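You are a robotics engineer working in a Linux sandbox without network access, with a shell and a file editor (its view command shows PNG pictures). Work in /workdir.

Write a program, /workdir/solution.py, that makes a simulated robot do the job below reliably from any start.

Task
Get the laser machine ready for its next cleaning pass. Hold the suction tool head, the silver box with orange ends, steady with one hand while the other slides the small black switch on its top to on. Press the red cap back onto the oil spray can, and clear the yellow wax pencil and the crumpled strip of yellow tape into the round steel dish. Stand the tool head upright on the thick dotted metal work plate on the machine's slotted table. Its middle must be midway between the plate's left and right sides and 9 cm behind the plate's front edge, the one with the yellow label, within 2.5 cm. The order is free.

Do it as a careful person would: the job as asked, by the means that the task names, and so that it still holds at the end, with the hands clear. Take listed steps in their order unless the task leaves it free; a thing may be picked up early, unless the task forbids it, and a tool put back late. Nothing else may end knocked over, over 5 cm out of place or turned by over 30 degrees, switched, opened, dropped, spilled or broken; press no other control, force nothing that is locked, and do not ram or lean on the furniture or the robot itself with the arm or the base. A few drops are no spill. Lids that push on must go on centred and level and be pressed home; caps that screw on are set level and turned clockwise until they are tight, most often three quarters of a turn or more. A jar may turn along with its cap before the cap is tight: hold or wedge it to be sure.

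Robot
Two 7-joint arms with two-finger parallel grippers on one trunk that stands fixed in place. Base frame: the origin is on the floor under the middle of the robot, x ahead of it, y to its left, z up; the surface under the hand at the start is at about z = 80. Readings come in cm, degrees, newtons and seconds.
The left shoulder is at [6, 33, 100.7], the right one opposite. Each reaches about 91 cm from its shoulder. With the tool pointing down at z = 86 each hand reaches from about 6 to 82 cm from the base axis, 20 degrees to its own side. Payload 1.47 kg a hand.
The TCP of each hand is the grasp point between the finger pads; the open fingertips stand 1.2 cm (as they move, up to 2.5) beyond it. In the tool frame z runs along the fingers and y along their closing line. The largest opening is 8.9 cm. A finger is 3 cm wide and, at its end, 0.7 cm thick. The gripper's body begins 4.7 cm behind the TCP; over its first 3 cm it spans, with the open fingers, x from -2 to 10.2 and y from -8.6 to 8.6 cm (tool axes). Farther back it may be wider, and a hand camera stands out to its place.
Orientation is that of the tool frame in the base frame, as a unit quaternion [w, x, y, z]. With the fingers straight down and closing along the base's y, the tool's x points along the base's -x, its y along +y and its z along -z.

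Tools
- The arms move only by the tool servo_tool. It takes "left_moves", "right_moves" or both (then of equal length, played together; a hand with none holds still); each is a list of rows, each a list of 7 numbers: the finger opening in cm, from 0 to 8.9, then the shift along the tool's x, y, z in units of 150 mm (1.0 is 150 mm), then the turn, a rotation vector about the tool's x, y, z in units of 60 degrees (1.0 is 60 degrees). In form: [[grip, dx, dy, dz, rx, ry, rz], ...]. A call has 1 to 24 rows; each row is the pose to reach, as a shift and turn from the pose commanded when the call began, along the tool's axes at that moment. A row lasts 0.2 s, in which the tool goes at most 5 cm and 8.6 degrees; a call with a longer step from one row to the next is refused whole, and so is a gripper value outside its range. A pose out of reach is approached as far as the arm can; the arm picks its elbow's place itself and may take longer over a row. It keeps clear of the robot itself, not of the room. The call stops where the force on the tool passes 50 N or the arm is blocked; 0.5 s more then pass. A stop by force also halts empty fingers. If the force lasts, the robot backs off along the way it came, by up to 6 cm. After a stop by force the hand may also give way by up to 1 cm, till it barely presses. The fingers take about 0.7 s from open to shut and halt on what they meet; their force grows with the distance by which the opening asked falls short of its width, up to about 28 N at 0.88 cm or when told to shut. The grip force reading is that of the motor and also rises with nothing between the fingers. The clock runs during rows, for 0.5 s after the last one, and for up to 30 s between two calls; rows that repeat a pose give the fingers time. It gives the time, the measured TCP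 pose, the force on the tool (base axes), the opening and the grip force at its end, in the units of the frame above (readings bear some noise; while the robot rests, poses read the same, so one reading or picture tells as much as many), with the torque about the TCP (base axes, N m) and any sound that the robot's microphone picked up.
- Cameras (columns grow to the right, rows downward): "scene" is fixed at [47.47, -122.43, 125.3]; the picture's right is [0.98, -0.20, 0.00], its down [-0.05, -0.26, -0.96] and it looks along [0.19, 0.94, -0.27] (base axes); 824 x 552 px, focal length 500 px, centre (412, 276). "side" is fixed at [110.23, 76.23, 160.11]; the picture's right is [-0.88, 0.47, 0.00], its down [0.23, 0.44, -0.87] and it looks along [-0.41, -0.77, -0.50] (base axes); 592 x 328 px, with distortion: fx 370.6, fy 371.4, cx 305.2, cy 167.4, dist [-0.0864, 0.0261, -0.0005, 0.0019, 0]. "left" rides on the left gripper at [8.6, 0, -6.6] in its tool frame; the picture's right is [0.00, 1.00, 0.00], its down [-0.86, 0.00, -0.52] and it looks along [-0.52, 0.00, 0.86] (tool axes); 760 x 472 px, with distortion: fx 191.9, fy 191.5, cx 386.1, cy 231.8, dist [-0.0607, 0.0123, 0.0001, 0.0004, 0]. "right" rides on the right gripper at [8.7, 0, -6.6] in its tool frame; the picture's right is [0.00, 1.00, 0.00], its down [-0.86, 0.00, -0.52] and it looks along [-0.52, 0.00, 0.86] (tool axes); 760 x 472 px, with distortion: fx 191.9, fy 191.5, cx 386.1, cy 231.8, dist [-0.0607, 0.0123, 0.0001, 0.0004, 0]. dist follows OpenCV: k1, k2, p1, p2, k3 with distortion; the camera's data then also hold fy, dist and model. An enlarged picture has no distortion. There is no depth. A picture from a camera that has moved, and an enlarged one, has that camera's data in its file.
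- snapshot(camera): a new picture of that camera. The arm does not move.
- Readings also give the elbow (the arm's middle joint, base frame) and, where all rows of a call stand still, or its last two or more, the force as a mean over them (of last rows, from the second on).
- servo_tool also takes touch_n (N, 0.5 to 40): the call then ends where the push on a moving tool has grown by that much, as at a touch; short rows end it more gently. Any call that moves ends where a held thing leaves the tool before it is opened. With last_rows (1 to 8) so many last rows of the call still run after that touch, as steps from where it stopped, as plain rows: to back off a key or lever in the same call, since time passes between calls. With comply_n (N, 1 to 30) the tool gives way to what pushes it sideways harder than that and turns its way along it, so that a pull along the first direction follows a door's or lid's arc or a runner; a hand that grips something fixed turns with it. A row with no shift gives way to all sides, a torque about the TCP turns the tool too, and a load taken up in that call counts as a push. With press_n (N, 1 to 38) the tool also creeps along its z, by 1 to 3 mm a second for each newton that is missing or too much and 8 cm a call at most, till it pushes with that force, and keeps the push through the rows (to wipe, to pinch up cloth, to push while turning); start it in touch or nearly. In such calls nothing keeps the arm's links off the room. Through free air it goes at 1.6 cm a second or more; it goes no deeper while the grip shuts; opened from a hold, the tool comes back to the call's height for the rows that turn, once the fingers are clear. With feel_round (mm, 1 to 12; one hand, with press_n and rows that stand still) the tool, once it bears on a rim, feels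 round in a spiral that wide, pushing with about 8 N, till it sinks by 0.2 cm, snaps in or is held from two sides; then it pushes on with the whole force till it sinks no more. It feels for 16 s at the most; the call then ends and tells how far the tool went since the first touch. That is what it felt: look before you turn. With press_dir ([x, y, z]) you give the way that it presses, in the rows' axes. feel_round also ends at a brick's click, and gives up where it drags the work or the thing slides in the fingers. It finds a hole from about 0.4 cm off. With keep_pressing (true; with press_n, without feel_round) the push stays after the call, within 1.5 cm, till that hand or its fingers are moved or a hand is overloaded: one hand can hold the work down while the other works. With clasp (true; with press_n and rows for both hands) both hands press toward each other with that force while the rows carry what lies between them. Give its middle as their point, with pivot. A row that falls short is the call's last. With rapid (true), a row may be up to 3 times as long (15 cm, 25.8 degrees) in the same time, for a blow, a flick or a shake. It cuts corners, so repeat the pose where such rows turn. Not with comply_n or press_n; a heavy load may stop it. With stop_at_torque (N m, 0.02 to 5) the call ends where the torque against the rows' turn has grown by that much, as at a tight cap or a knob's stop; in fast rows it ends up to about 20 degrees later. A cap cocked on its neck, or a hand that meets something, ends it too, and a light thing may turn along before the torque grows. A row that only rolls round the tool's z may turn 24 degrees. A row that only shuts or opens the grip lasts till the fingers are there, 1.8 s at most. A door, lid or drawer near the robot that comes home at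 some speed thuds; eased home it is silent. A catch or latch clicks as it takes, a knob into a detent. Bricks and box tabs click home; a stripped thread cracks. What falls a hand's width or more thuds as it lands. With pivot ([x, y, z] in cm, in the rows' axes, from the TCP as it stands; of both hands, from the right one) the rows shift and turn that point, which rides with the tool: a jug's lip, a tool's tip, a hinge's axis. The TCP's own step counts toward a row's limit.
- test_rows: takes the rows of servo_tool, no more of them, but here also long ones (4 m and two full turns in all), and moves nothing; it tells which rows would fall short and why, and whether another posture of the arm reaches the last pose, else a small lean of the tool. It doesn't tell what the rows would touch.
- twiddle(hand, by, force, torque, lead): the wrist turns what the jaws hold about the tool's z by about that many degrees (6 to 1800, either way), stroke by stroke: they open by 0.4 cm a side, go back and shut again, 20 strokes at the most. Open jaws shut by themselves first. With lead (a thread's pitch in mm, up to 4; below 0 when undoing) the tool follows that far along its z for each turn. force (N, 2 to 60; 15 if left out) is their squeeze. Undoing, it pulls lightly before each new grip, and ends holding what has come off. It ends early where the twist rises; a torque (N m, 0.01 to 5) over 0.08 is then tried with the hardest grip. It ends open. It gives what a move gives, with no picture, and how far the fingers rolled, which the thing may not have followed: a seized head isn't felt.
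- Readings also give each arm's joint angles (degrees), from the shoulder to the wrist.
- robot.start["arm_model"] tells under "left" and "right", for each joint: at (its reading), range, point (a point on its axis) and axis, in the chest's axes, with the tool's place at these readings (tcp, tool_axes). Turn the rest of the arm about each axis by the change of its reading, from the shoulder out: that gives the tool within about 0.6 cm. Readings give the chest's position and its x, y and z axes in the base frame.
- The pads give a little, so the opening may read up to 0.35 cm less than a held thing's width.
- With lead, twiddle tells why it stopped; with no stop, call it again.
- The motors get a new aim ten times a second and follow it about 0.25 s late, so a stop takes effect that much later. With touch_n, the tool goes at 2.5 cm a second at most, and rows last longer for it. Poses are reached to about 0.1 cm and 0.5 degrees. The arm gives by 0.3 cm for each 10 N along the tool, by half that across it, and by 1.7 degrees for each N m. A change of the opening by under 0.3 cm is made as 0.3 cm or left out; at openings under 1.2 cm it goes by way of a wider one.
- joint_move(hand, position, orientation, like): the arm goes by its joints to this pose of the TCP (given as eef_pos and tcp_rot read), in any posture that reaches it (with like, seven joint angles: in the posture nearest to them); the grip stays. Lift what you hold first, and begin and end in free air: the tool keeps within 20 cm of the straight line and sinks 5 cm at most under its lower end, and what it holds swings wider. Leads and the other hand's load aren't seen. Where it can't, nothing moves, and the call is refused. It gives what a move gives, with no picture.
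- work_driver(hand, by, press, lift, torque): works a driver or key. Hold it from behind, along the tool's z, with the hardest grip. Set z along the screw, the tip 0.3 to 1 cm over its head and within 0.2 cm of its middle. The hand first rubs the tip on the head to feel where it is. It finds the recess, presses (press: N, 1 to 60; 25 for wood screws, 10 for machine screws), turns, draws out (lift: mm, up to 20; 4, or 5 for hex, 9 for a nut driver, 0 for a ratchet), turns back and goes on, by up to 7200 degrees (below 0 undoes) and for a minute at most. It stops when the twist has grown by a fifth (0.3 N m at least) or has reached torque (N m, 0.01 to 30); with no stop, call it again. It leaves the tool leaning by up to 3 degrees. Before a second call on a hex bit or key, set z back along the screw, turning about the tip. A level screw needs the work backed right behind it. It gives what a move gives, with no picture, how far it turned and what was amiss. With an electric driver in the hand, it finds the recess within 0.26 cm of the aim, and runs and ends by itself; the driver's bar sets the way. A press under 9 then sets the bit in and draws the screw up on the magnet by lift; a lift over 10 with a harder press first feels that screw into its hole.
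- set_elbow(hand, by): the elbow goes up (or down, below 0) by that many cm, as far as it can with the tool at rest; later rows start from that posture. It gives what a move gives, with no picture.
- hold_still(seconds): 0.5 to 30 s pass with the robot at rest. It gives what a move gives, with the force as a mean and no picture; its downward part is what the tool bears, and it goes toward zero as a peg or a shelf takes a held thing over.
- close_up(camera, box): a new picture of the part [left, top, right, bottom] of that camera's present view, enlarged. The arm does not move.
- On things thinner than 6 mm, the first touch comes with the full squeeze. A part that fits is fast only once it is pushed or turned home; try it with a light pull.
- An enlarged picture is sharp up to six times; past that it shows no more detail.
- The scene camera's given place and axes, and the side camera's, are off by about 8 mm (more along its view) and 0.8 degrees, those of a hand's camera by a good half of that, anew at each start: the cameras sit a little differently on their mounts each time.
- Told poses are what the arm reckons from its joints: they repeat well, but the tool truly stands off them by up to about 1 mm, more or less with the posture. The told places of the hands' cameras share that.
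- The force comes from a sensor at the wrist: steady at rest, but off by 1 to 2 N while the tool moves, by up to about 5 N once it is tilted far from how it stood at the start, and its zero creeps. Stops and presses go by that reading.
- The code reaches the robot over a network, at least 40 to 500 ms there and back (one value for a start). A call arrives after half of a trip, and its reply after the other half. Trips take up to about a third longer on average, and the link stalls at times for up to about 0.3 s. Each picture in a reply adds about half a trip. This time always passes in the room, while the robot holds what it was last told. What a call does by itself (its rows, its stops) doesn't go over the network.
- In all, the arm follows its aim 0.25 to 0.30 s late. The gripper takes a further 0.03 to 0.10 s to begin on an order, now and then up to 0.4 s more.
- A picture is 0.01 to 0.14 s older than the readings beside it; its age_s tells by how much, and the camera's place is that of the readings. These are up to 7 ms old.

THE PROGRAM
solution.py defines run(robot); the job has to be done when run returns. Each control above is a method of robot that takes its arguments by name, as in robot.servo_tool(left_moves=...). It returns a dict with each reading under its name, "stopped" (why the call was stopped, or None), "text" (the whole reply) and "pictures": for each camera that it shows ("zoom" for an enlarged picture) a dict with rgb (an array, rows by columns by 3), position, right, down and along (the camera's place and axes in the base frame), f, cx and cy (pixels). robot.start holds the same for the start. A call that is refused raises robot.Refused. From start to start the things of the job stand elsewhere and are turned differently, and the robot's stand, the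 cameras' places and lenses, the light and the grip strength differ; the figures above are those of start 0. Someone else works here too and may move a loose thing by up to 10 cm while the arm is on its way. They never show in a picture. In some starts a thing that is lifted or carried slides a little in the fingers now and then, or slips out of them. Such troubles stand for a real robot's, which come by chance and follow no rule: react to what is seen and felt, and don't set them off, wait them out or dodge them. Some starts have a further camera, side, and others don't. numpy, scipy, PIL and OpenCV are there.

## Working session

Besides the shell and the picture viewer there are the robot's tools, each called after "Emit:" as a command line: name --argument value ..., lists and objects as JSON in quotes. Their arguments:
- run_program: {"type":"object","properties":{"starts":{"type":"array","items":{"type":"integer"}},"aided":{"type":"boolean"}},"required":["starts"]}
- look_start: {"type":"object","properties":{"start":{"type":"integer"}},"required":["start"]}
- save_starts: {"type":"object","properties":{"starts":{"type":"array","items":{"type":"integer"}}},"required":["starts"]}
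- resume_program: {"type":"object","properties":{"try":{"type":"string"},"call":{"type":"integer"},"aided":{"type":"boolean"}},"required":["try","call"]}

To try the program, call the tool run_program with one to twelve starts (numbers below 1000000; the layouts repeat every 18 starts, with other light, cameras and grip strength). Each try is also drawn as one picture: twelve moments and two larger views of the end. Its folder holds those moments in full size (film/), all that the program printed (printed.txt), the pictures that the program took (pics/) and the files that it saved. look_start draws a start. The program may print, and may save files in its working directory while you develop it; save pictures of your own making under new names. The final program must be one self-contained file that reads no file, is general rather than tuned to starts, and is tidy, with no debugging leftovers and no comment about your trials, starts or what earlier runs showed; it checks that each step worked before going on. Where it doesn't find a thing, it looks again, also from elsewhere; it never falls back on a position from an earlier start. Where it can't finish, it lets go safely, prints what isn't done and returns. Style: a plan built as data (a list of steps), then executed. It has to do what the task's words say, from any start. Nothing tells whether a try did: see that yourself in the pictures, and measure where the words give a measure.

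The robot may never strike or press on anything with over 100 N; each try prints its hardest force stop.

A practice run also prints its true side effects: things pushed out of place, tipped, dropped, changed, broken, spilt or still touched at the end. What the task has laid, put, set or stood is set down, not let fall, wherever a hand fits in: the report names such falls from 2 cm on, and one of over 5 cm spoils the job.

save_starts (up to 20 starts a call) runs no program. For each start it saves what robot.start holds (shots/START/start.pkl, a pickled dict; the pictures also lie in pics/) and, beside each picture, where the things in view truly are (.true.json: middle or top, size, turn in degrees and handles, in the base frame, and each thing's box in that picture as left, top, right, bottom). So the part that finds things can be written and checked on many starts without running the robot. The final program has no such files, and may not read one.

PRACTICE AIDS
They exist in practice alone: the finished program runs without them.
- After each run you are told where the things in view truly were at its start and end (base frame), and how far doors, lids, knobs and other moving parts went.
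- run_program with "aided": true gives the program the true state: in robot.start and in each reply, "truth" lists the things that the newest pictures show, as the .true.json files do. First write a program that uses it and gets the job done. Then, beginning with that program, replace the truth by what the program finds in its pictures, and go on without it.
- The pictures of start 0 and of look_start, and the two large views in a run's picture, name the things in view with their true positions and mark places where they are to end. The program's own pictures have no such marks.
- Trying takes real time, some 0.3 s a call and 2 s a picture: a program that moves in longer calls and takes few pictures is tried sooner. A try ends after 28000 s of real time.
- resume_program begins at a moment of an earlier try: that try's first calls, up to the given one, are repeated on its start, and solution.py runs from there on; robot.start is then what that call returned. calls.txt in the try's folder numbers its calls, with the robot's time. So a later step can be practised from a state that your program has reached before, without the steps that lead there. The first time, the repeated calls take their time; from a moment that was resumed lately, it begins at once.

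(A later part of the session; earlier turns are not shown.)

```bash
cd /workdir && cat dev/p4_planning.py
```

```text
# ---------------------------------------------------------------- the scene

BENCH = 80.0
ON_BENCH = upright((42, -5, BENCH)), (30, 62)
ON_MACHINE = upright((82, -20, BENCH + PLATE_HEIGHT)), (20, 40)
TRAVEL_HEIGHT = BENCH + 31.0
STRIPS = ("first strip", "second strip")

# Each thing: its shape when upright, the turn to search over, the least score that counts as
# seen, whether it is measured in an enlarged picture, and its shape if it may have fallen.
Kind = namedtuple("Kind", "shape turns least enlarge fallen")
KINDS = {"plate": Kind(PLATE, 16, 0.4, True, None),
         "can": Kind(CAN, 0, 0.2, True, None),
         "dish": Kind(DISH, 0, 0.2, False, None),
         "head": Kind(HEAD, 180, 0.6, True, WHOLE_HEAD),
         "cap": Kind(CAP, 0, 0.5, False, CAP),
         **{name: Kind(STRIP, 90, 0.6, False, STRIP) for name in STRIPS}}

# The room that things take: the owner, the middle of the top in its axes, and a block's sizes.
SOLIDS = {"head": ("head", (0, 0, 12.8), (3.25, 11.25), 0.0, 12.8),
          "stub": ("head", STUB + HEAD_HEIGHT * UP, (0, 0), 2.1, 7.0),
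          "can": ("can", CAN_HEIGHT * UP, (0, 0), CAN_RADIUS, CAN_HEIGHT),
          "cap": ("cap", CAP_HEIGHT * UP, (0, 0), CAN_RADIUS, CAP_HEIGHT),
          "dish": ("dish", DISH_HEIGHT * UP, (0, 0), DISH_RADIUS, DISH_HEIGHT, 1.1),
          **{name: (name, STRIP_HEIGHT * UP, (STRIP_HALF - 0.5, 0), 0.5, 0.8) for name in STRIPS},
          "plate": ("plate", (23, 0, 0), (23, 19), 0.0, 4.0),
          "table": ("plate", (24, 0, -4), (25.5, 45), 0.0, 3.0),
          "rails": ("plate", (0, -6, -8.5), (10, 39), 0.0, 6.0),
          "laser": ("plate", (43.5, 0, 100), (30, 45), 0.0, 86.5),
          "hoses": ("plate", (0, -44, 100), (4, 11), 0.0, 110.0)}


def stands(pose):
    return pose.tilt < 12


class Scene:
    """Where the things were last seen, and what else is in the way."""

    def __init__(self):
        self.poses, self.views = {}, []
        self.clutter = cKDTree(np.zeros((1, 3)))

    def supposing(self, **poses):
        scene = copy(self)
        scene.poses = {**self.poses, **poses}
        return scene

    @property
    def front(self):
        """How far ahead the work plate begins."""
        return self.poses["plate"].pos[0] if "plate" in self.poses else 80.0

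    def find(self, name):
        """Searches the views for a thing; gives its score and its pose."""
        kind, views = KINDS[name], self.views
        if name in STRIPS:
            return self.find_strip(name)
        areas = {"plate": [ON_MACHINE], "head": [ON_BENCH, ON_MACHINE]}.get(name, [ON_BENCH])
        score, pose = best_of(best_of(locate(kind.shape, views, middle, (*reach, kind.turns)))
                              for middle, reach in areas)
        if kind.fallen:
            points = coloured_points(kind.fallen.colour, views, (10, -70, BENCH),
                                     (self.front + 30, 60, BENCH + 30))
            other_score, other = best_of(settle(kind.fallen, views, [pose])
                                         + hunt(kind.fallen, views, points))
            if other_score > match(kind.fallen, views, pose.pos[None], pose.axes)[0] + 0.1:
                return other_score, self.levelled(other)
        return score, pose

    def find_strip(self, name):
        """One that lies outside the dish comes first."""
        points = coloured_points("yellow", self.views, (8, -70, BENCH - 0.5),
                                 (self.front - 15, 60, BENCH + 7))
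        apart = np.full(len(points), np.inf)
        for other in STRIPS:
            if other in self.poses:
                apart = distance_to_block(points, self.block(other))
        inside = np.array([self.in_dish(point) for point in points], bool)
        for some in (points[~inside & (apart > 3)], points[apart > 1.5], points[apart > 0.6]):
            score, pose = best_of(self.not_taken(name, hunt(STRIP, self.views, some)))
            if score > KINDS[name].least / 1.5:
                along = pose.axes[:, 0]
                pitch = np.degrees(np.arcsin(along[2]))
                return score, self.levelled(Pose(pose.pos, about("z", bearing(along))
                                                 @ about("y", -pitch)), STRIP_HEIGHT)
        return best_of([])

    def not_taken(self, name, found):
        """Drops the poses in which the other strip is known to lie."""
        others = [self.poses[other] for other in STRIPS
                  if name in STRIPS and other != name and other in self.poses]
        return [(score, pose) for score, pose in found
                if not any(norm(other.local(pose.pos) / (6, 1.2, 4)) < 1
                           and abs(wrap(pose.turn - other.turn, 180)) < 15 for other in others)]

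    def levelled(self, pose, height=0.0):
        """The pose set straight on the bench or the plate, if it is about there."""
        for level in (BENCH + height, BENCH + PLATE_HEIGHT + height):
            if stands(pose) and abs(pose.pos[2] - level) < 0.7:
                return upright(pose.pos, pose.turn).at_height(level)
        return pose

    def in_dish(self, point):
        return "dish" in self.poses and norm((point - self.poses["dish"].pos)[:2]) < DISH_RADIUS

    def block(self, name):
        owner, top, *sizes = SOLIDS[name]
        return Block(self.poses[owner] @ upright(top), *sizes)

    def blocks(self, ignore=()):
        return [self.block(name) for name, (owner, *_) in SOLIDS.items()
                if owner in self.poses and name not in ignore]

    def room(self, balls, ignore=(), more=()):
        """The gap between the balls and each thing that is not ignored."""
        gaps = [distance_to_block(balls[:, :3], block) for block in [*self.blocks(ignore), *more]]
        gaps.append(self.clutter.query(balls[:, :3])[0] - 1.0)
        return (np.array(gaps) - balls[:, 3]).min(1)

    def keep_clutter(self, cloud):
        """Keeps the points that show something else standing on the bench."""
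        cloud = cloud[(cloud[:, 2] > BENCH + 1.5) & (cloud[:, 2] < BENCH + 14)]
        for block in self.blocks():
            cloud = cloud[distance_to_block(cloud, block._replace(wall=np.inf)) > 2.5]
        cloud = cloud[cKDTree(cloud).query_ball_point(cloud, 4.0, return_length=True) > 4]
        self.clutter = cKDTree(np.vstack([np.zeros(3), *(cloud - 2 * k * UP for k in range(5))]))

    def unevenness(self, points):
        """Tells a bare stretch of bench (near 0) from one with something lying on it."""
        strengths = [np.where(view.shows(points),
                              norm(view.sample("edges", view.project(points), 1.0)), 1.0)
                     for view in self.views]
        return float(np.percentile(np.percentile(strengths, 20, axis=0), 98))


# ---------------------------------------------------------------- choosing a way to move

# A way to do something: the tool's poses in order, the things that it may come close to, and
# the balls through which a load passes.
Option = namedtuple("Option", "cost hand poses opening ignore load", defaults=[np.zeros((0, 4))])


def crowding(*gaps):
    return sum(np.inf if gap < 0.3 else 0.12 * max(5.0 - gap, 0.0) ** 2 for gap in gaps)


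def overhead(hand, pose):
    """The pose at travel height from which the hand comes down to this one."""
    high = pose.at_height(max(TRAVEL_HEIGHT, pose.pos[2] + 3))
    while hand.stretch(high) > 0.92:
        high = high.shifted(unit((hand.shoulder - high.pos) * (1, 1, 0)))
    return high


def rank(scene, options, other_balls, hands, posture=None):
    """The options that are clear and in reach, best first, each with its arm's postures."""
    pillars, rated, ranked = [hand.pillar for hand in hands], [], []
    for option in options:
        if max(map(option.hand.stretch, option.poses)) < 1.04:
            gripper = swept(gripper_balls(option.opening), option.poses)
            balls = np.vstack([option.load, gripper])
            cost = crowding(*scene.room(balls, option.ignore, pillars),
                            distance_between(balls, other_balls(option.hand)))
            if (gripper[:, 2] - gripper[:, 3])[gripper[:, 3] > 1.5].min() > BENCH + 1:
                rated.append((option.cost + cost, option))
    for cost, option in sorted(rated, key=lambda pair: pair[0]):
        if cost == np.inf or len(ranked) >= 8:
            break
        chain = option.hand.chain
        track = chain.follow(path_through(option.poses, 12.0), posture)
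        if track is not None:
            balls = np.vstack([chain.balls(step) for step in track])
            cost += 0.3 * chain.strain(track).max() + crowding(
                *scene.room(balls), distance_between(balls, other_balls(option.hand)),
                (balls[:, 2] - balls[:, 3]).min() - BENCH)
            if cost < np.inf:
                ranked.append((cost, option, track))
    return [(option, track) for _, option, track in sorted(ranked, key=lambda entry: entry[0])]


STUB_GRIP = STUB + 16.7 * UP
STUB_SQUEEZE = STUB_WIDTH - 1.0
HEAD_WEIGHT, HEAD_TORQUE = 11.5, 0.021  # N, and N m for each degree that the hanging head leans
GOAL_DEPTH, GOAL_SLACK, HEAD_CLEARANCE = 9.2, 1.6, 2.8
CAP_GRIP, CAP_SQUEEZE = 3.2, 5.6
STRIP_OPENING = 3.5
HEAD_BALLS = np.array([(0, y, z, 3.25) for y in (-8, -4, 0, 4, 8) for z in (3.25, 9.5)])
STRIP_BALLS = np.array([(x, 0, 0, 0.7) for x in (-5.5, -2.8, 0, 2.8, 5.5)])


def stub_approach(scene, hand, heading, lean, back=9.0):
    """The poses that lead to a grasp on the head's stub, from above and from behind."""
    grasp = tool_pose(scene.poses["head"].point(STUB_GRIP), heading, lean)
    hover, near = (grasp.shifted(about("z", heading) @ by)
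                   for by in ((-back, 0, 10), (-0.6 * back, 0, 5.5)))
    return [overhead(hand, hover), hover, near, grasp]


def hold_options(scene, hand):
    head = scene.poses["head"]
    outward = bearing(head.point(STUB) - hand.shoulder)
    for swerve, lean in product((0, -15, 15, -30, 30), (45, 60, 75, 30)):
        poses = stub_approach(scene, hand, outward + swerve, lean)
        reach_over = norm(head.local(poses[-1].point(CAMERA))[:2] - SWITCH[:2])
        yield Option(abs(swerve) / 40 + abs(lean - 50) / 40 + max(15 - reach_over, 0) / 2,
                     hand, poses, OPEN, ["stub"])


def push_options(scene, hand):
    """Shut fingers come down beside the slider, with their flat side toward it."""
    head = scene.poses["head"]
    for heading, lean in product((head.turn, head.turn + 180), (0, 15, 30)):
        pose = tool_pose(head.point(SWITCH + (0, 2.3, 0)), heading, lean)
        pose = pose.shifted(-pose.axes @ (-0.7 * (lean > 0), 0, tip_reach(0)))
        hover = pose.shifted(7 * UP)
        yield Option(lean / 15, hand, [overhead(hand, hover), hover, pose], 0.0, ["head"])


def carry_options(scene, hands, goal):
    """The standing head goes by its stub: up, across, down at the goal; the hand backs off."""
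    head = scene.poses["head"]
    height = max(head.pos[2], goal.pos[2]) + HEAD_CLEARANCE
    way = [head.at_height(height), goal.at_height(height), goal]
    load = swept(HEAD_BALLS, [head.shifted(2 * UP), *way])
    for hand, swerve, lean, back in product(hands, range(-20, 21, 10),
                                            (65, 55, 75, 45, 30, 15), (9, 5)):
        outward = bearing(goal.point(STUB) - hand.shoulder)
        heading = head.turn + swerve + 180 * (abs(wrap(outward - goal.turn)) > 90)
        poses = stub_approach(scene, hand, heading, lean, back)
        poses += [pose @ head.inverse() @ poses[-1] for pose in way]
        yield Option(abs(swerve) / 20 + abs(lean - 60) / 40 - back / 20, hand,
                     [*poses, poses[-1].backed(12)], OPEN,
                     ["head", "stub", "plate", "table", "rails"], load)


def righting_options(scene, hands, goal):
    """The fallen head is swung up about its foot, lifted and taken to the goal.

    The hand turns with it as far as it can; for the rest the stub turns between the pads.
    """
    head = scene.poses["head"]
    foot = min((upright((x, 0, 0)) for x in FOOT), key=lambda edge: (head @ edge).pos[2])
    lying, parts = head @ foot, np.linspace(0, 1, 5)
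    fall = np.copysign(head.tilt, head.axes[:, 2] @ about("z", head.turn)[:, 0])
    for left in (0, 12, 24, 36):
        risen = upright(lying.pos + 0.5 * UP, head.turn)
        swing = [lying.toward(risen, part) @ foot.inverse()
                 for part in parts * max(1 - left / head.tilt, 0)]
        hanging = upright(swing[-1].point(STUB_GRIP), head.turn) @ upright(-STUB_GRIP)
        height = max(lying.pos[2], goal.pos[2]) + HEAD_CLEARANCE
        way = [hanging.at_height(height), goal.at_height(height), goal]
        load = swept(HEAD_BALLS, way)
        for hand, side, first, last in product(hands, (1, -1), range(-30, 76, 15),
                                               range(-60, 61, 30)):
            across = side * fall + first
            if -85 < across < 100:
                leans = [*(first + parts * (last - first)), last, last, last]
                poses = [tool_pose(pose.point(STUB_GRIP), pose.turn + 90 - 90 * side, lean)
                         for pose, lean in zip(swing + way, leans)]
                hover = poses[0].backed(13)
                start = overhead(hand, Pose(hover.pos, poses[4].axes))
                yield Option(abs(across - last) / 30 + left / 12, hand,
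                             [start, hover, poses[0].backed(7), *poses, poses[-1].backed(12)],
                             STUB_WIDTH + 2.4, ["head", "stub", "rails"], load)


def head_spots(scene):
    """Bare places on the bench for the head, the nearest first."""
    head, plate = scene.poses["head"], scene.poses["plate"]
    turn = head.turn + wrap(plate.turn - head.turn, 180)
    spots = [upright((x, y, BENCH), turn) for x in np.arange(34, scene.front - 16, 3.0)
             for y in np.arange(-44, 16, 4.0)]
    for spot in sorted(spots, key=lambda spot: norm(spot.pos - head.pos)):
        balls = swept(HEAD_BALLS * (1, 1, 0, 1), [spot])
        if (scene.room(balls, ["head", "stub"]).min() > 3
                and scene.unevenness(spot.point(flat_grid((4.5, 12.5), 0.5))) < 0.2):
            yield spot


def pick_options(scene, hands, name, target):
    """Grasps on the cap or a strip from which the same hand can go on to the target."""
    thing = scene.poses[name]
    if name == "cap":
        grips, opening, leans = product([0.0], range(0, 360, 20)), OPEN, [0]
        height = CAP_GRIP
    else:
        grips, opening, leans = product([0, -2, 2, -4, 4], (0, 180)), STRIP_OPENING, [0, 25]
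        height = tip_reach(opening) - STRIP_HEIGHT
    for (shift, heading), hand, lean in product(grips, hands, leans):
        grasp = thing @ tool_pose((shift, 0, height), heading, lean)
        swing = bearing(target - hand.shoulder) - bearing(thing.pos - hand.shoulder)
        ahead = tool_pose(target, thing.turn + heading + swing, lean)
        poses = [overhead(hand, grasp), grasp.shifted(12 * UP), grasp.shifted(6.5 * UP), grasp,
                 overhead(hand, grasp), ahead.at_height(BENCH + 25)]
        twist = abs(wrap(thing.turn + heading - bearing(thing.pos - hand.shoulder)))
        cost = (abs(shift) / 2 + lean / 15 + twist / 150 + 2 * hand.stretch(poses[-1]) ** 4
                + max(-hand.side * thing.pos[1] - 8, 0) / 3)
        yield Option(cost, hand, poses, opening, [name])
        if name in STRIPS and scene.in_dish(thing.pos):
            yield Option(cost + 6, hand, poses, opening, STRIPS)


def laying_options(scene, hand, held):
    """Ways to lay the held strip in the middle of the dish, across one that is there."""
    inside = [pose.turn for name, pose in scene.poses.items()
              if name in STRIPS and scene.in_dish(pose.pos)]
    for turn, height in product(range(0, 360, 20), (5.8, 10, 21)):
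        place = upright(scene.poses["dish"].pos + (DISH_FLOOR + STRIP_HEIGHT) * UP, turn)
        down = place @ held.inverse()
        rise = BENCH + height + down.pos[2] - place.pos[2]
        way = [hand.pose, hand.pose.at_height(max(rise, hand.pose.pos[2])), down.at_height(rise)]
        load = swept(STRIP_BALLS, [pose @ held for pose in way])
        alongside = any(abs(wrap(turn - other, 180)) < 35 for other in inside)
        yield Option(hand.pose.gap(down)[1] / 150 + height / 10 + alongside, hand, [*way, down], 2.5,
                     ["dish", *STRIPS], load)


def capping_options(scene, hand, held):
    """Ways to bring the camera, and then the held cap, over the can."""
    can = scene.poses["can"]
    for turn in range(-180, 180, 20):
        down = upright(can.pos + CAP_SEAT * UP, (hand.pose @ held).turn + turn) @ held.inverse()
        over = down.shifted((CAN_HEIGHT - CAP_SEAT + 2.5) * UP)
        viewing = over.shifted(-CAMERA[0] * over.axes[:, 0] * (1, 1, 0))
        yield Option(abs(turn) / 100, hand,
                     [hand.pose, hand.pose.at_height(over.pos[2]), viewing, over, down], 7.5, ["can"])
```

```bash
cd /workdir && cat dev/p5_job.py
```

```text
# ---------------------------------------------------------------- the job

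# Where the left hand looks from (x, y, height, heading, lean); the right one mirrors it.
OUTLOOKS = [(44, 18, 34, -115, 15), (42, 8, 32, -45, 50), (55, 20, 34, 0, 65),
            (40, 25, 34, 0, 25), (36, 42, 36, 60, 25)]


class Job:
    """The robot's two hands at work on the scene."""

    def __init__(self, robot):
        self.hands = [Hand(robot, name) for name in ("left", "right")]
        self.first_pictures = dict(robot.start["pictures"])
        self.scene, self.surveys = Scene(), 0
        self.refused, self.origins, self.achieved = [], {}, set()

    # ---- getting about

    def other(self, hand):
        return self.hands[hand is self.hands[0]]

    def other_balls(self, hand):
        """The room of the other arm: where it is if it holds something, else where it rests."""
        other = self.other(hand)
        return other.balls(None if other in self.origins else other.rest)

    def rank(self, options, scene=None, posture=None):
        fresh = [option for option in options
                 if not any(hand is option.hand and max(pose.gap(option.poses[-1])) < 2
                            for hand, pose in self.refused)]
        return rank(scene or self.scene, fresh, self.other_balls, self.hands, posture)

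    def stand_clear(self, hand):
        """Draws the hand out of the machine and up to travel height."""
        beyond = hand.pose.pos[0] - (self.scene.front - 18)
        if beyond > 6:
            if hand.pose.pos[2] < TRAVEL_HEIGHT - 3:
                hand.servo(hand.pose.backed(6), 2.0)
            out = hand.pose.shifted((-beyond, 0, 0))
            hand.servo(out.at_height(max(out.pos[2], TRAVEL_HEIGHT)), 3.5)
        if hand.pose.pos[2] < TRAVEL_HEIGHT - 3:
            hand.servo(hand.pose.shifted(6 * UP), 2.0)
            hand.servo(overhead(hand, hand.pose), 3.5)

    def swing(self, hand, posture):
        """Takes the arm to a posture, directly or by way of its raised or resting one."""
        if np.abs(posture - hand.posture).max() < 0.05:
            return
        self.stand_clear(hand)
        for stops in ([posture], [hand.raised, posture], [hand.rest, posture]):
            steps = np.vstack([np.linspace(a, b, 14)[1:]
                               for a, b in zip([hand.posture, *stops], stops)])
            balls = np.vstack([hand.balls(step) for step in steps])
            if min(*self.scene.room(balls), distance_between(balls, self.other(hand).balls())) > 1:
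                for stop in stops:
                    hand.swing(stop)
                return
        raise Trouble(f"the {hand.name} arm finds no free way")

    def park(self, hand):
        self.swing(hand, hand.rest)

    def begin(self, ways, name):
        """Goes to the start of the best of the ranked ways to a thing that the arm can follow."""
        for option, track in ways:
            hand = option.hand
            if self.other(hand) not in self.origins:
                self.park(self.other(hand))
            self.refused.append((hand, option.poses[-1]))
            if hand not in self.origins:
                self.swing(hand, track[0])
            if hand.can_follow(option.poses):
                self.refused.pop()
                return option
        self.scene.poses.pop(name, None)
        raise Trouble(f"no hand has a free way to the {name}")

    def recover(self):
        """Sets down what is held where it was taken, and brings the hands clear."""
        for hand in sorted(self.hands, key=lambda hand: hand in self.origins):
            origin = self.origins.pop(hand, None)
            if origin and hand.holds() and hand.pose.gap(origin)[0] > 1:
                height = max(hand.pose.pos[2], origin.pos[2]) + 3
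                hand.servo(hand.pose.at_height(height), 2.0)
                hand.servo(origin.at_height(height), 3.0)
                hand.feel(origin.shifted(-2 * UP), 4)
            if origin:
                hand.grip(OPEN if hand.pose.pos[2] > BENCH + 8 else min(hand.width + 2, OPEN))
            self.stand_clear(hand)

    # ---- looking

    def survey(self):
        """Looks round with both hands, from new places each time, for all that is not located."""
        scene, clouds = self.scene, []
        shift = np.array([-4 * (self.surveys % 2), 7 * (self.surveys % 3), 0])
        self.surveys += 1
        scene.views = []
        for hand in self.hands:
            first = self.first_pictures.pop(hand.name, None)
            views = [View(first, hand.mount)] if first else []
            self.park(self.other(hand))
            for *place, heading, lean in OUTLOOKS:
                pose = tool_pose((place + shift) * (1, hand.side, 1) + BENCH * UP,
                                 heading * hand.side, lean)
                self.swing(hand, hand.posture_for(pose))
                hand.grip(OPEN)
                views.append(hand.snapshot())
            hand.mount, cloud = calibrate(views)
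            scene.views += views
            clouds.append(cloud)
        for name, kind in KINDS.items():
            if name not in scene.poses:
                score, pose = scene.find(name)
                if score > kind.least / 3:
                    scene.poses[name] = pose
            for view in scene.views:
                view.layers.clear()
        if self.surveys == 1:
            scene.keep_clutter(np.vstack(clouds))

    def need(self, *names):
        if any(name not in self.scene.poses for name in names):
            self.survey()
        for name in names:
            if name not in self.scene.poses:
                raise Trouble(f"the {name} is not to be seen")

    def look(self, hand, name, leniency=1.0):
        """Finds a thing again near its last place; gives the view that it was measured in."""
        kind, last, view = KINDS[name], self.scene.poses.pop(name), hand.snapshot()
        model = kind.shape if stands(last) else kind.fallen
        found = self.scene.not_taken(name, locate(model, [view], last, (12, 12, kind.turns)))
        score, pose = best_of((score - 0.02 * last.gap(pose)[0], pose) for score, pose in found)
        if kind.enlarge and stands(last):
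            view = hand.close_up(view, pose.point(model.strokes[:, 0]))
            score, pose = polish(model, [view], pose, 0.2, kind.turns > 0)
        if score * leniency < kind.least:
            raise Trouble(f"the {name} is not where it was")
        self.scene.poses[name] = pose
        return view

    def has_moved(self, name, planned):
        distance, angle = planned.gap(self.scene.poses[name])
        return distance > 2 or angle > 10

    def approach(self, option, name):
        """Closes in on a thing, looking at each stop; gives the grasp for where it is now."""
        hand, planned = option.hand, self.scene.poses[name]
        hand.grip(option.opening)
        for pose in option.poses[1:3]:
            hand.move(self.scene.poses[name] @ planned.inverse() @ pose)
            self.look(hand, name, 1.0 if stands(planned) else 1.5)
            if self.has_moved(name, planned):
                raise Trouble(f"the {name} has moved")
        return self.scene.poses[name] @ planned.inverse() @ option.poses[3]

    def grasp(self, hand, name, opening, widths):
        self.origins[hand] = hand.pose
        hand.grip(opening)
        if not widths[0] < hand.width < widths[1]:
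            raise Trouble(f"the fingers did not close on the {name}")

    def take_up(self, hand, name):
        """From here on the thing is in the hand, not in the scene; gives its pose in the hand."""
        return hand.pose.inverse() @ self.scene.poses.pop(name)

    def carry(self, hand, name, poses, step=3.5):
        for pose in poses:
            hand.move(pose, step)
            if not hand.holds():
                raise Trouble(f"the {name} has left the fingers")

    def release(self, hand, name, opening, place):
        if not hand.holds():
            raise Trouble(f"the {name} has left the fingers")
        hand.grip(opening)
        del self.origins[hand]
        self.scene.poses[name] = place

    # ---- the tool head

    def take_stub(self, option):
        hand, grasp = option.hand, self.approach(option, "head")
        seen = self.scene.poses["head"]
        if hand.feel(grasp, 4, 0.5):
            if stands(seen) or hand.pose.gap(grasp)[0] > 1.6:
                raise Trouble("the hand met something on its way to the head")
            hand.move(hand.pose.backed(0.2))
        if stands(seen):
            self.look(hand, "head", 2.0)
            if self.has_moved("head", seen):
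                raise Trouble("the head has moved")
            self.scene.poses["head"] = seen
        self.grasp(hand, "head", STUB_SQUEEZE, (STUB_WIDTH - 0.5, STUB_WIDTH + 0.7))

    def plumb(self, hand, axis, tare):
        """Lifts the head till it hangs free, and turns it about its long axis till it is straight."""
        for attempt in range(6):
            weight, *torque = hand.load - tare
            lean = torque @ axis / HEAD_TORQUE
            if weight > 0.7 * HEAD_WEIGHT and abs(lean) < 5:
                return
            if weight <= 0.7 * HEAD_WEIGHT:
                self.carry(hand, "head", [hand.pose.shifted(1.5 * UP)])
            elif attempt:
                turn = Rotation.from_rotvec(np.clip(1.2 * lean, -15, 15) * axis, degrees=True)
                self.carry(hand, "head", [hand.pose @ Pose(np.zeros(3), turn.as_matrix())])
            hand.pause()
        raise Trouble("the head does not hang straight")

    def carry_head(self, ways, goal):
        option = self.begin(ways, "head")
        hand, (grasp, *way, down, _) = option.hand, option.poses[3:]
        hand.pause()
        tare = hand.load
        self.take_stub(option)
        standing, held = stands(self.scene.poses["head"]), self.take_up(hand, "head")
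        if not standing:
            held = down.inverse() @ goal
        error, down = hand.pose.pos - grasp.pos, goal @ held.inverse()
        self.carry(hand, "head", [pose.shifted(error) for pose in way[:-1]], 3.5 if standing else 1.2)
        over = down.at_height(way[-1].pos[2])
        distance = hand.pose.gap(over)[0]
        if distance > 12:
            self.carry(hand, "head", [over.toward(hand.pose, 8 / distance)], 2.5)
        self.carry(hand, "head", [over], 1.5)
        self.plumb(hand, held.axes[:, 1], tare)
        if hand.pose.pos[2] > down.pos[2] + 6:
            self.carry(hand, "head", [hand.pose.at_height(down.pos[2] + 4)], 2.0)
        if not hand.feel(Pose(down.pos - 1.5 * UP, hand.pose.axes), 12, 0.4):
            raise Trouble("the head does not come to rest")
        self.release(hand, "head", OPEN, goal)
        hand.move(down.backed(12), 2.0)
        self.look(hand, "head")

    def ways_with_head(self, plan):
        """What the plan offers; a head that is fallen or badly placed first goes to a good spot."""
        standing = stands(self.scene.poses["head"])
        ways = plan(self.scene) if standing else []
        if not ways:
            moves = carry_options if standing else righting_options
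            for spot in islice(head_spots(self.scene), 25):
                carries = self.rank(moves(self.scene, self.hands, spot))
                if carries and len(plan(self.scene.supposing(head=spot))) > 2:
                    self.carry_head(carries, spot)
                    return plan(self.scene)
        return ways

    def holds(self, scene):
        """Grasps on the stub that leave the other hand a way to the switch."""
        holder = max(self.hands, key=lambda hand: scene.poses["head"].local(hand.shoulder)[1])
        return [(option, track) for option, track in self.rank(hold_options(scene, holder), scene)[:4]
                if rank(scene, push_options(scene, self.other(holder)),
                        lambda _: holder.balls(track[-1]), self.hands)]

    def slider_travel(self, hand):
        """Looks at the head; tells how far its slider stands from the off position."""
        view, head = self.look(hand, "head"), self.scene.poses["head"]
        travels = np.arange(-0.4, SWITCH_TRAVEL + 0.4, 0.03)
        pos = head.point(SWITCH - travels[:, None] * (0, 1, 0))
        return travels[match(SLIDER, [view], pos, head.axes, 1.0).argmax()]

    def switch_on(self):
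        self.need("head", "plate")
        hold = self.begin(self.ways_with_head(self.holds), "head")
        self.take_stub(hold)
        holder, planned = hold.hand, self.scene.poses["head"]
        push = self.begin(self.rank(push_options(self.scene, self.other(holder))), "head")
        hand = push.hand
        hand.move(push.poses[1])
        hand.grip(0.0)
        if self.slider_travel(hand) < 0.7 * SWITCH_TRAVEL:
            head = self.scene.poses["head"]
            beside = head @ planned.inverse() @ push.poses[2]
            hand.move(beside.shifted(2 * UP))
            touched = hand.feel(beside.shifted(-0.8 * UP), 2, 0.2)
            if not touched or hand.pose.pos[2] > beside.pos[2] + 0.4:
                raise Trouble("the fingers did not land beside the switch")
            beside = beside.at_height(hand.pose.pos[2] + 0.25)
            hand.move(beside)
            hand.feel(beside.shifted(-2.2 * head.axes[:, 1]), 7, 0.15)
            hand.move(beside)
            hand.move(push.poses[1])
        if self.slider_travel(hand) < 0.7 * SWITCH_TRAVEL:
            raise Trouble("the slider has not gone over")
        self.achieved.add("switch")
        self.park(hand)
        self.release(holder, "head", OPEN, self.scene.poses["head"])
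        holder.move(hold.poses[1], 2.0)

    def stand_head(self):
        self.need("head", "plate")
        if "switch" not in self.achieved:
            raise Trouble("its switch is not on yet")

        def goal(scene):
            head, plate = scene.poses["head"], scene.poses["plate"]
            return plate @ upright((GOAL_DEPTH, 0, 0), 180 * (abs(wrap(head.turn - plate.turn)) > 90))

        self.carry_head(self.ways_with_head(lambda scene: self.rank(
            carry_options(scene, self.hands, goal(scene)), scene)), goal(self.scene))
        if self.scene.poses["head"].gap(goal(self.scene))[0] > GOAL_SLACK:
            raise Trouble("the head stands off its place")
        self.achieved.add("head")

    # ---- the pencil and the tape

    def clear_away(self, name):
        self.need(name, "dish")
        scene = self.scene
        picks = pick_options(scene, self.hands, name, scene.poses["dish"].pos)
        option = self.begin(self.rank(picks), name)
        hand, grasp = option.hand, self.approach(option, name)
        hand.move(grasp.shifted(2.5 * UP))
        if hand.feel(grasp.shifted(-0.8 * UP), 2, 0.25):
            if hand.pose.pos[2] > grasp.pos[2] + 0.6:
                raise Trouble(f"the fingers did not land beside the {name}")
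            hand.move(hand.pose.shifted(0.15 * UP))
        self.grasp(hand, name, 0.0, (0.4, 2.6))
        held = self.take_up(hand, name)
        held = Pose(held.pos * (1, 0, 1), held.axes)
        for _ in range(3):
            planned = scene.poses["dish"]
            ways = self.rank(laying_options(scene, hand, held), posture=hand.posture)
            option = self.begin(ways, "dish")
            self.carry(hand, name, option.poses[1:3])
            self.look(hand, "dish")
            if not self.has_moved("dish", planned):
                break
        middle = scene.poses["dish"] @ planned.inverse() @ option.poses[3] @ held
        for shift in (0, 1, -1):
            place = middle @ upright((shift, 0, 0))
            down = place @ held.inverse()
            self.carry(hand, name, [down.shifted(3.6 * UP)])
            if hand.feel(down.shifted(-1.2 * UP), 2, 0.3) and hand.pose.pos[2] < down.pos[2] + 1.9:
                break
        else:
            raise Trouble(f"the {name} does not get down into the dish")
        hand.move(hand.pose.shifted(0.1 * UP))
        self.release(hand, name, hand.width + 0.9, place.shifted(0.3 * UP))
        hand.move(hand.pose.shifted(12 * UP), 2.0)
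        self.look(hand, name, 1.3)
        if norm(scene.poses[name].pos - middle.pos) > 3:
            raise Trouble(f"the {name} does not lie in the dish")
        self.achieved.add(name)

    # ---- the cap

    def cap_sits(self):
        poses = self.scene.poses
        return norm(poses["cap"].pos - poses["can"].pos - CAP_SEAT * UP) < 1.0

    def held_cap(self, hand, held):
        guess, wide = hand.pose @ held, hand.snapshot()
        score, cap = locate_held_cap(hand.close_up(wide, guess.point(AROUND_CAP)), guess)
        if score < 0.5:
            raise Trouble("the cap does not sit well in the fingers")
        return hand.pose.inverse() @ cap

    def put_cap_on(self):
        self.need("cap", "can")
        scene = self.scene
        picks = pick_options(scene, self.hands, "cap", scene.poses["can"].pos)
        option = self.begin(self.rank(picks), "cap")
        hand = option.hand
        if not self.cap_sits():
            self.set_cap(hand, self.approach(option, "cap"))
        else:
            hand.move(option.poses[1])
        self.look(hand, "cap")
        if not self.cap_sits():
            raise Trouble("the cap does not sit on the can")
        self.press_cap(hand)

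    def set_cap(self, hand, grasp):
        scene = self.scene
        if hand.feel(grasp, 3, 0.5):
            raise Trouble("the fingers met something on their way to the cap")
        self.grasp(hand, "cap", CAP_SQUEEZE, (5.7, 6.9))
        self.take_up(hand, "cap")
        held = Pose(np.array([0, 0, CAP_GRIP]), np.diag([1.0, -1.0, -1.0]))
        for _ in range(3):
            planned = scene.poses["can"]
            ways = self.rank(capping_options(scene, hand, held), posture=hand.posture)
            option = self.begin(ways, "can")
            self.carry(hand, "cap", option.poses[1:3])
            self.look(hand, "can")
            if not self.has_moved("can", planned):
                break
        seat = scene.poses["can"] @ planned.inverse() @ option.poses[4] @ held
        self.carry(hand, "cap", [(seat @ held.inverse()).at_height(hand.pose.pos[2])], 2.0)
        down = seat @ self.held_cap(hand, held).inverse()
        self.carry(hand, "cap", [down.at_height(hand.pose.pos[2])])
        if not hand.feel(down.shifted(-1.0 * UP), 3, 0.25) or hand.pose.pos[2] > down.pos[2] + 1.2:
            raise Trouble("the cap does not slip over the can")
        hand.feel(hand.pose.shifted(-1.5 * UP), 10, 0.1)
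        self.release(hand, "cap", 7.5, upright(seat.pos))
        hand.move(hand.pose.shifted(12 * UP), 2.0)

    def press_cap(self, hand):
        """Pushes on the cap's middle with shut fingers; its height tells whether it is home."""
        top = Pose(self.scene.poses["cap"].pos + (CAP_HEIGHT + tip_reach(0)) * UP, hand.pose.axes)
        hand.grip(0.0)
        hand.move(top.shifted(1.2 * UP))
        hand.feel(top.shifted(-1.6 * UP), 32, 0.1)
        hand.servo(top.shifted(1.8 * UP), 1.0)
        home = hand.feel(top.shifted(-1.0 * UP), 2, 0.1) and abs(hand.pose.pos[2] - top.pos[2]) < 0.3
        hand.move(top.shifted(8 * UP))
        if not home:
            raise Trouble("the cap has not gone home")
        self.achieved.add("cap")

    # ---- the end

    def clear_hands(self):
        for hand in self.hands:
            self.park(hand)
        self.achieved.add("hands")


Step = namedtuple("Step", "result what act tries")
PLAN = [
    Step("switch", "switch the tool head on", Job.switch_on, 6),
    Step("cap", "press the cap onto the can", Job.put_cap_on, 8),
    *(Step(name, f"clear the {name} (pencil or tape) into the dish",
           partial(Job.clear_away, name=name), 8) for name in STRIPS),
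    Step("head", "stand the tool head on the work plate", Job.stand_head, 12),
    Step("hands", "bring the hands clear", Job.clear_hands, 2),
]


def carry_out(step, job, errors):
    for _ in range(step.tries):
        if step.result in job.achieved:
            return
        try:
            step.act(job)
        except errors as trouble:
            print(f"Trying to {step.what}: {trouble}")
            try:
                job.recover()
            except errors as further:
                print(f"Trying to let go safely: {further}")


def run(robot):
    job = Job(robot)
    for step in PLAN:
        carry_out(step, job, (Trouble, robot.Refused))
    undone = [step.what for step in PLAN if step.result not in job.achieved]
    print("Not done: " + "; ".join(undone) if undone else "All done.")
```

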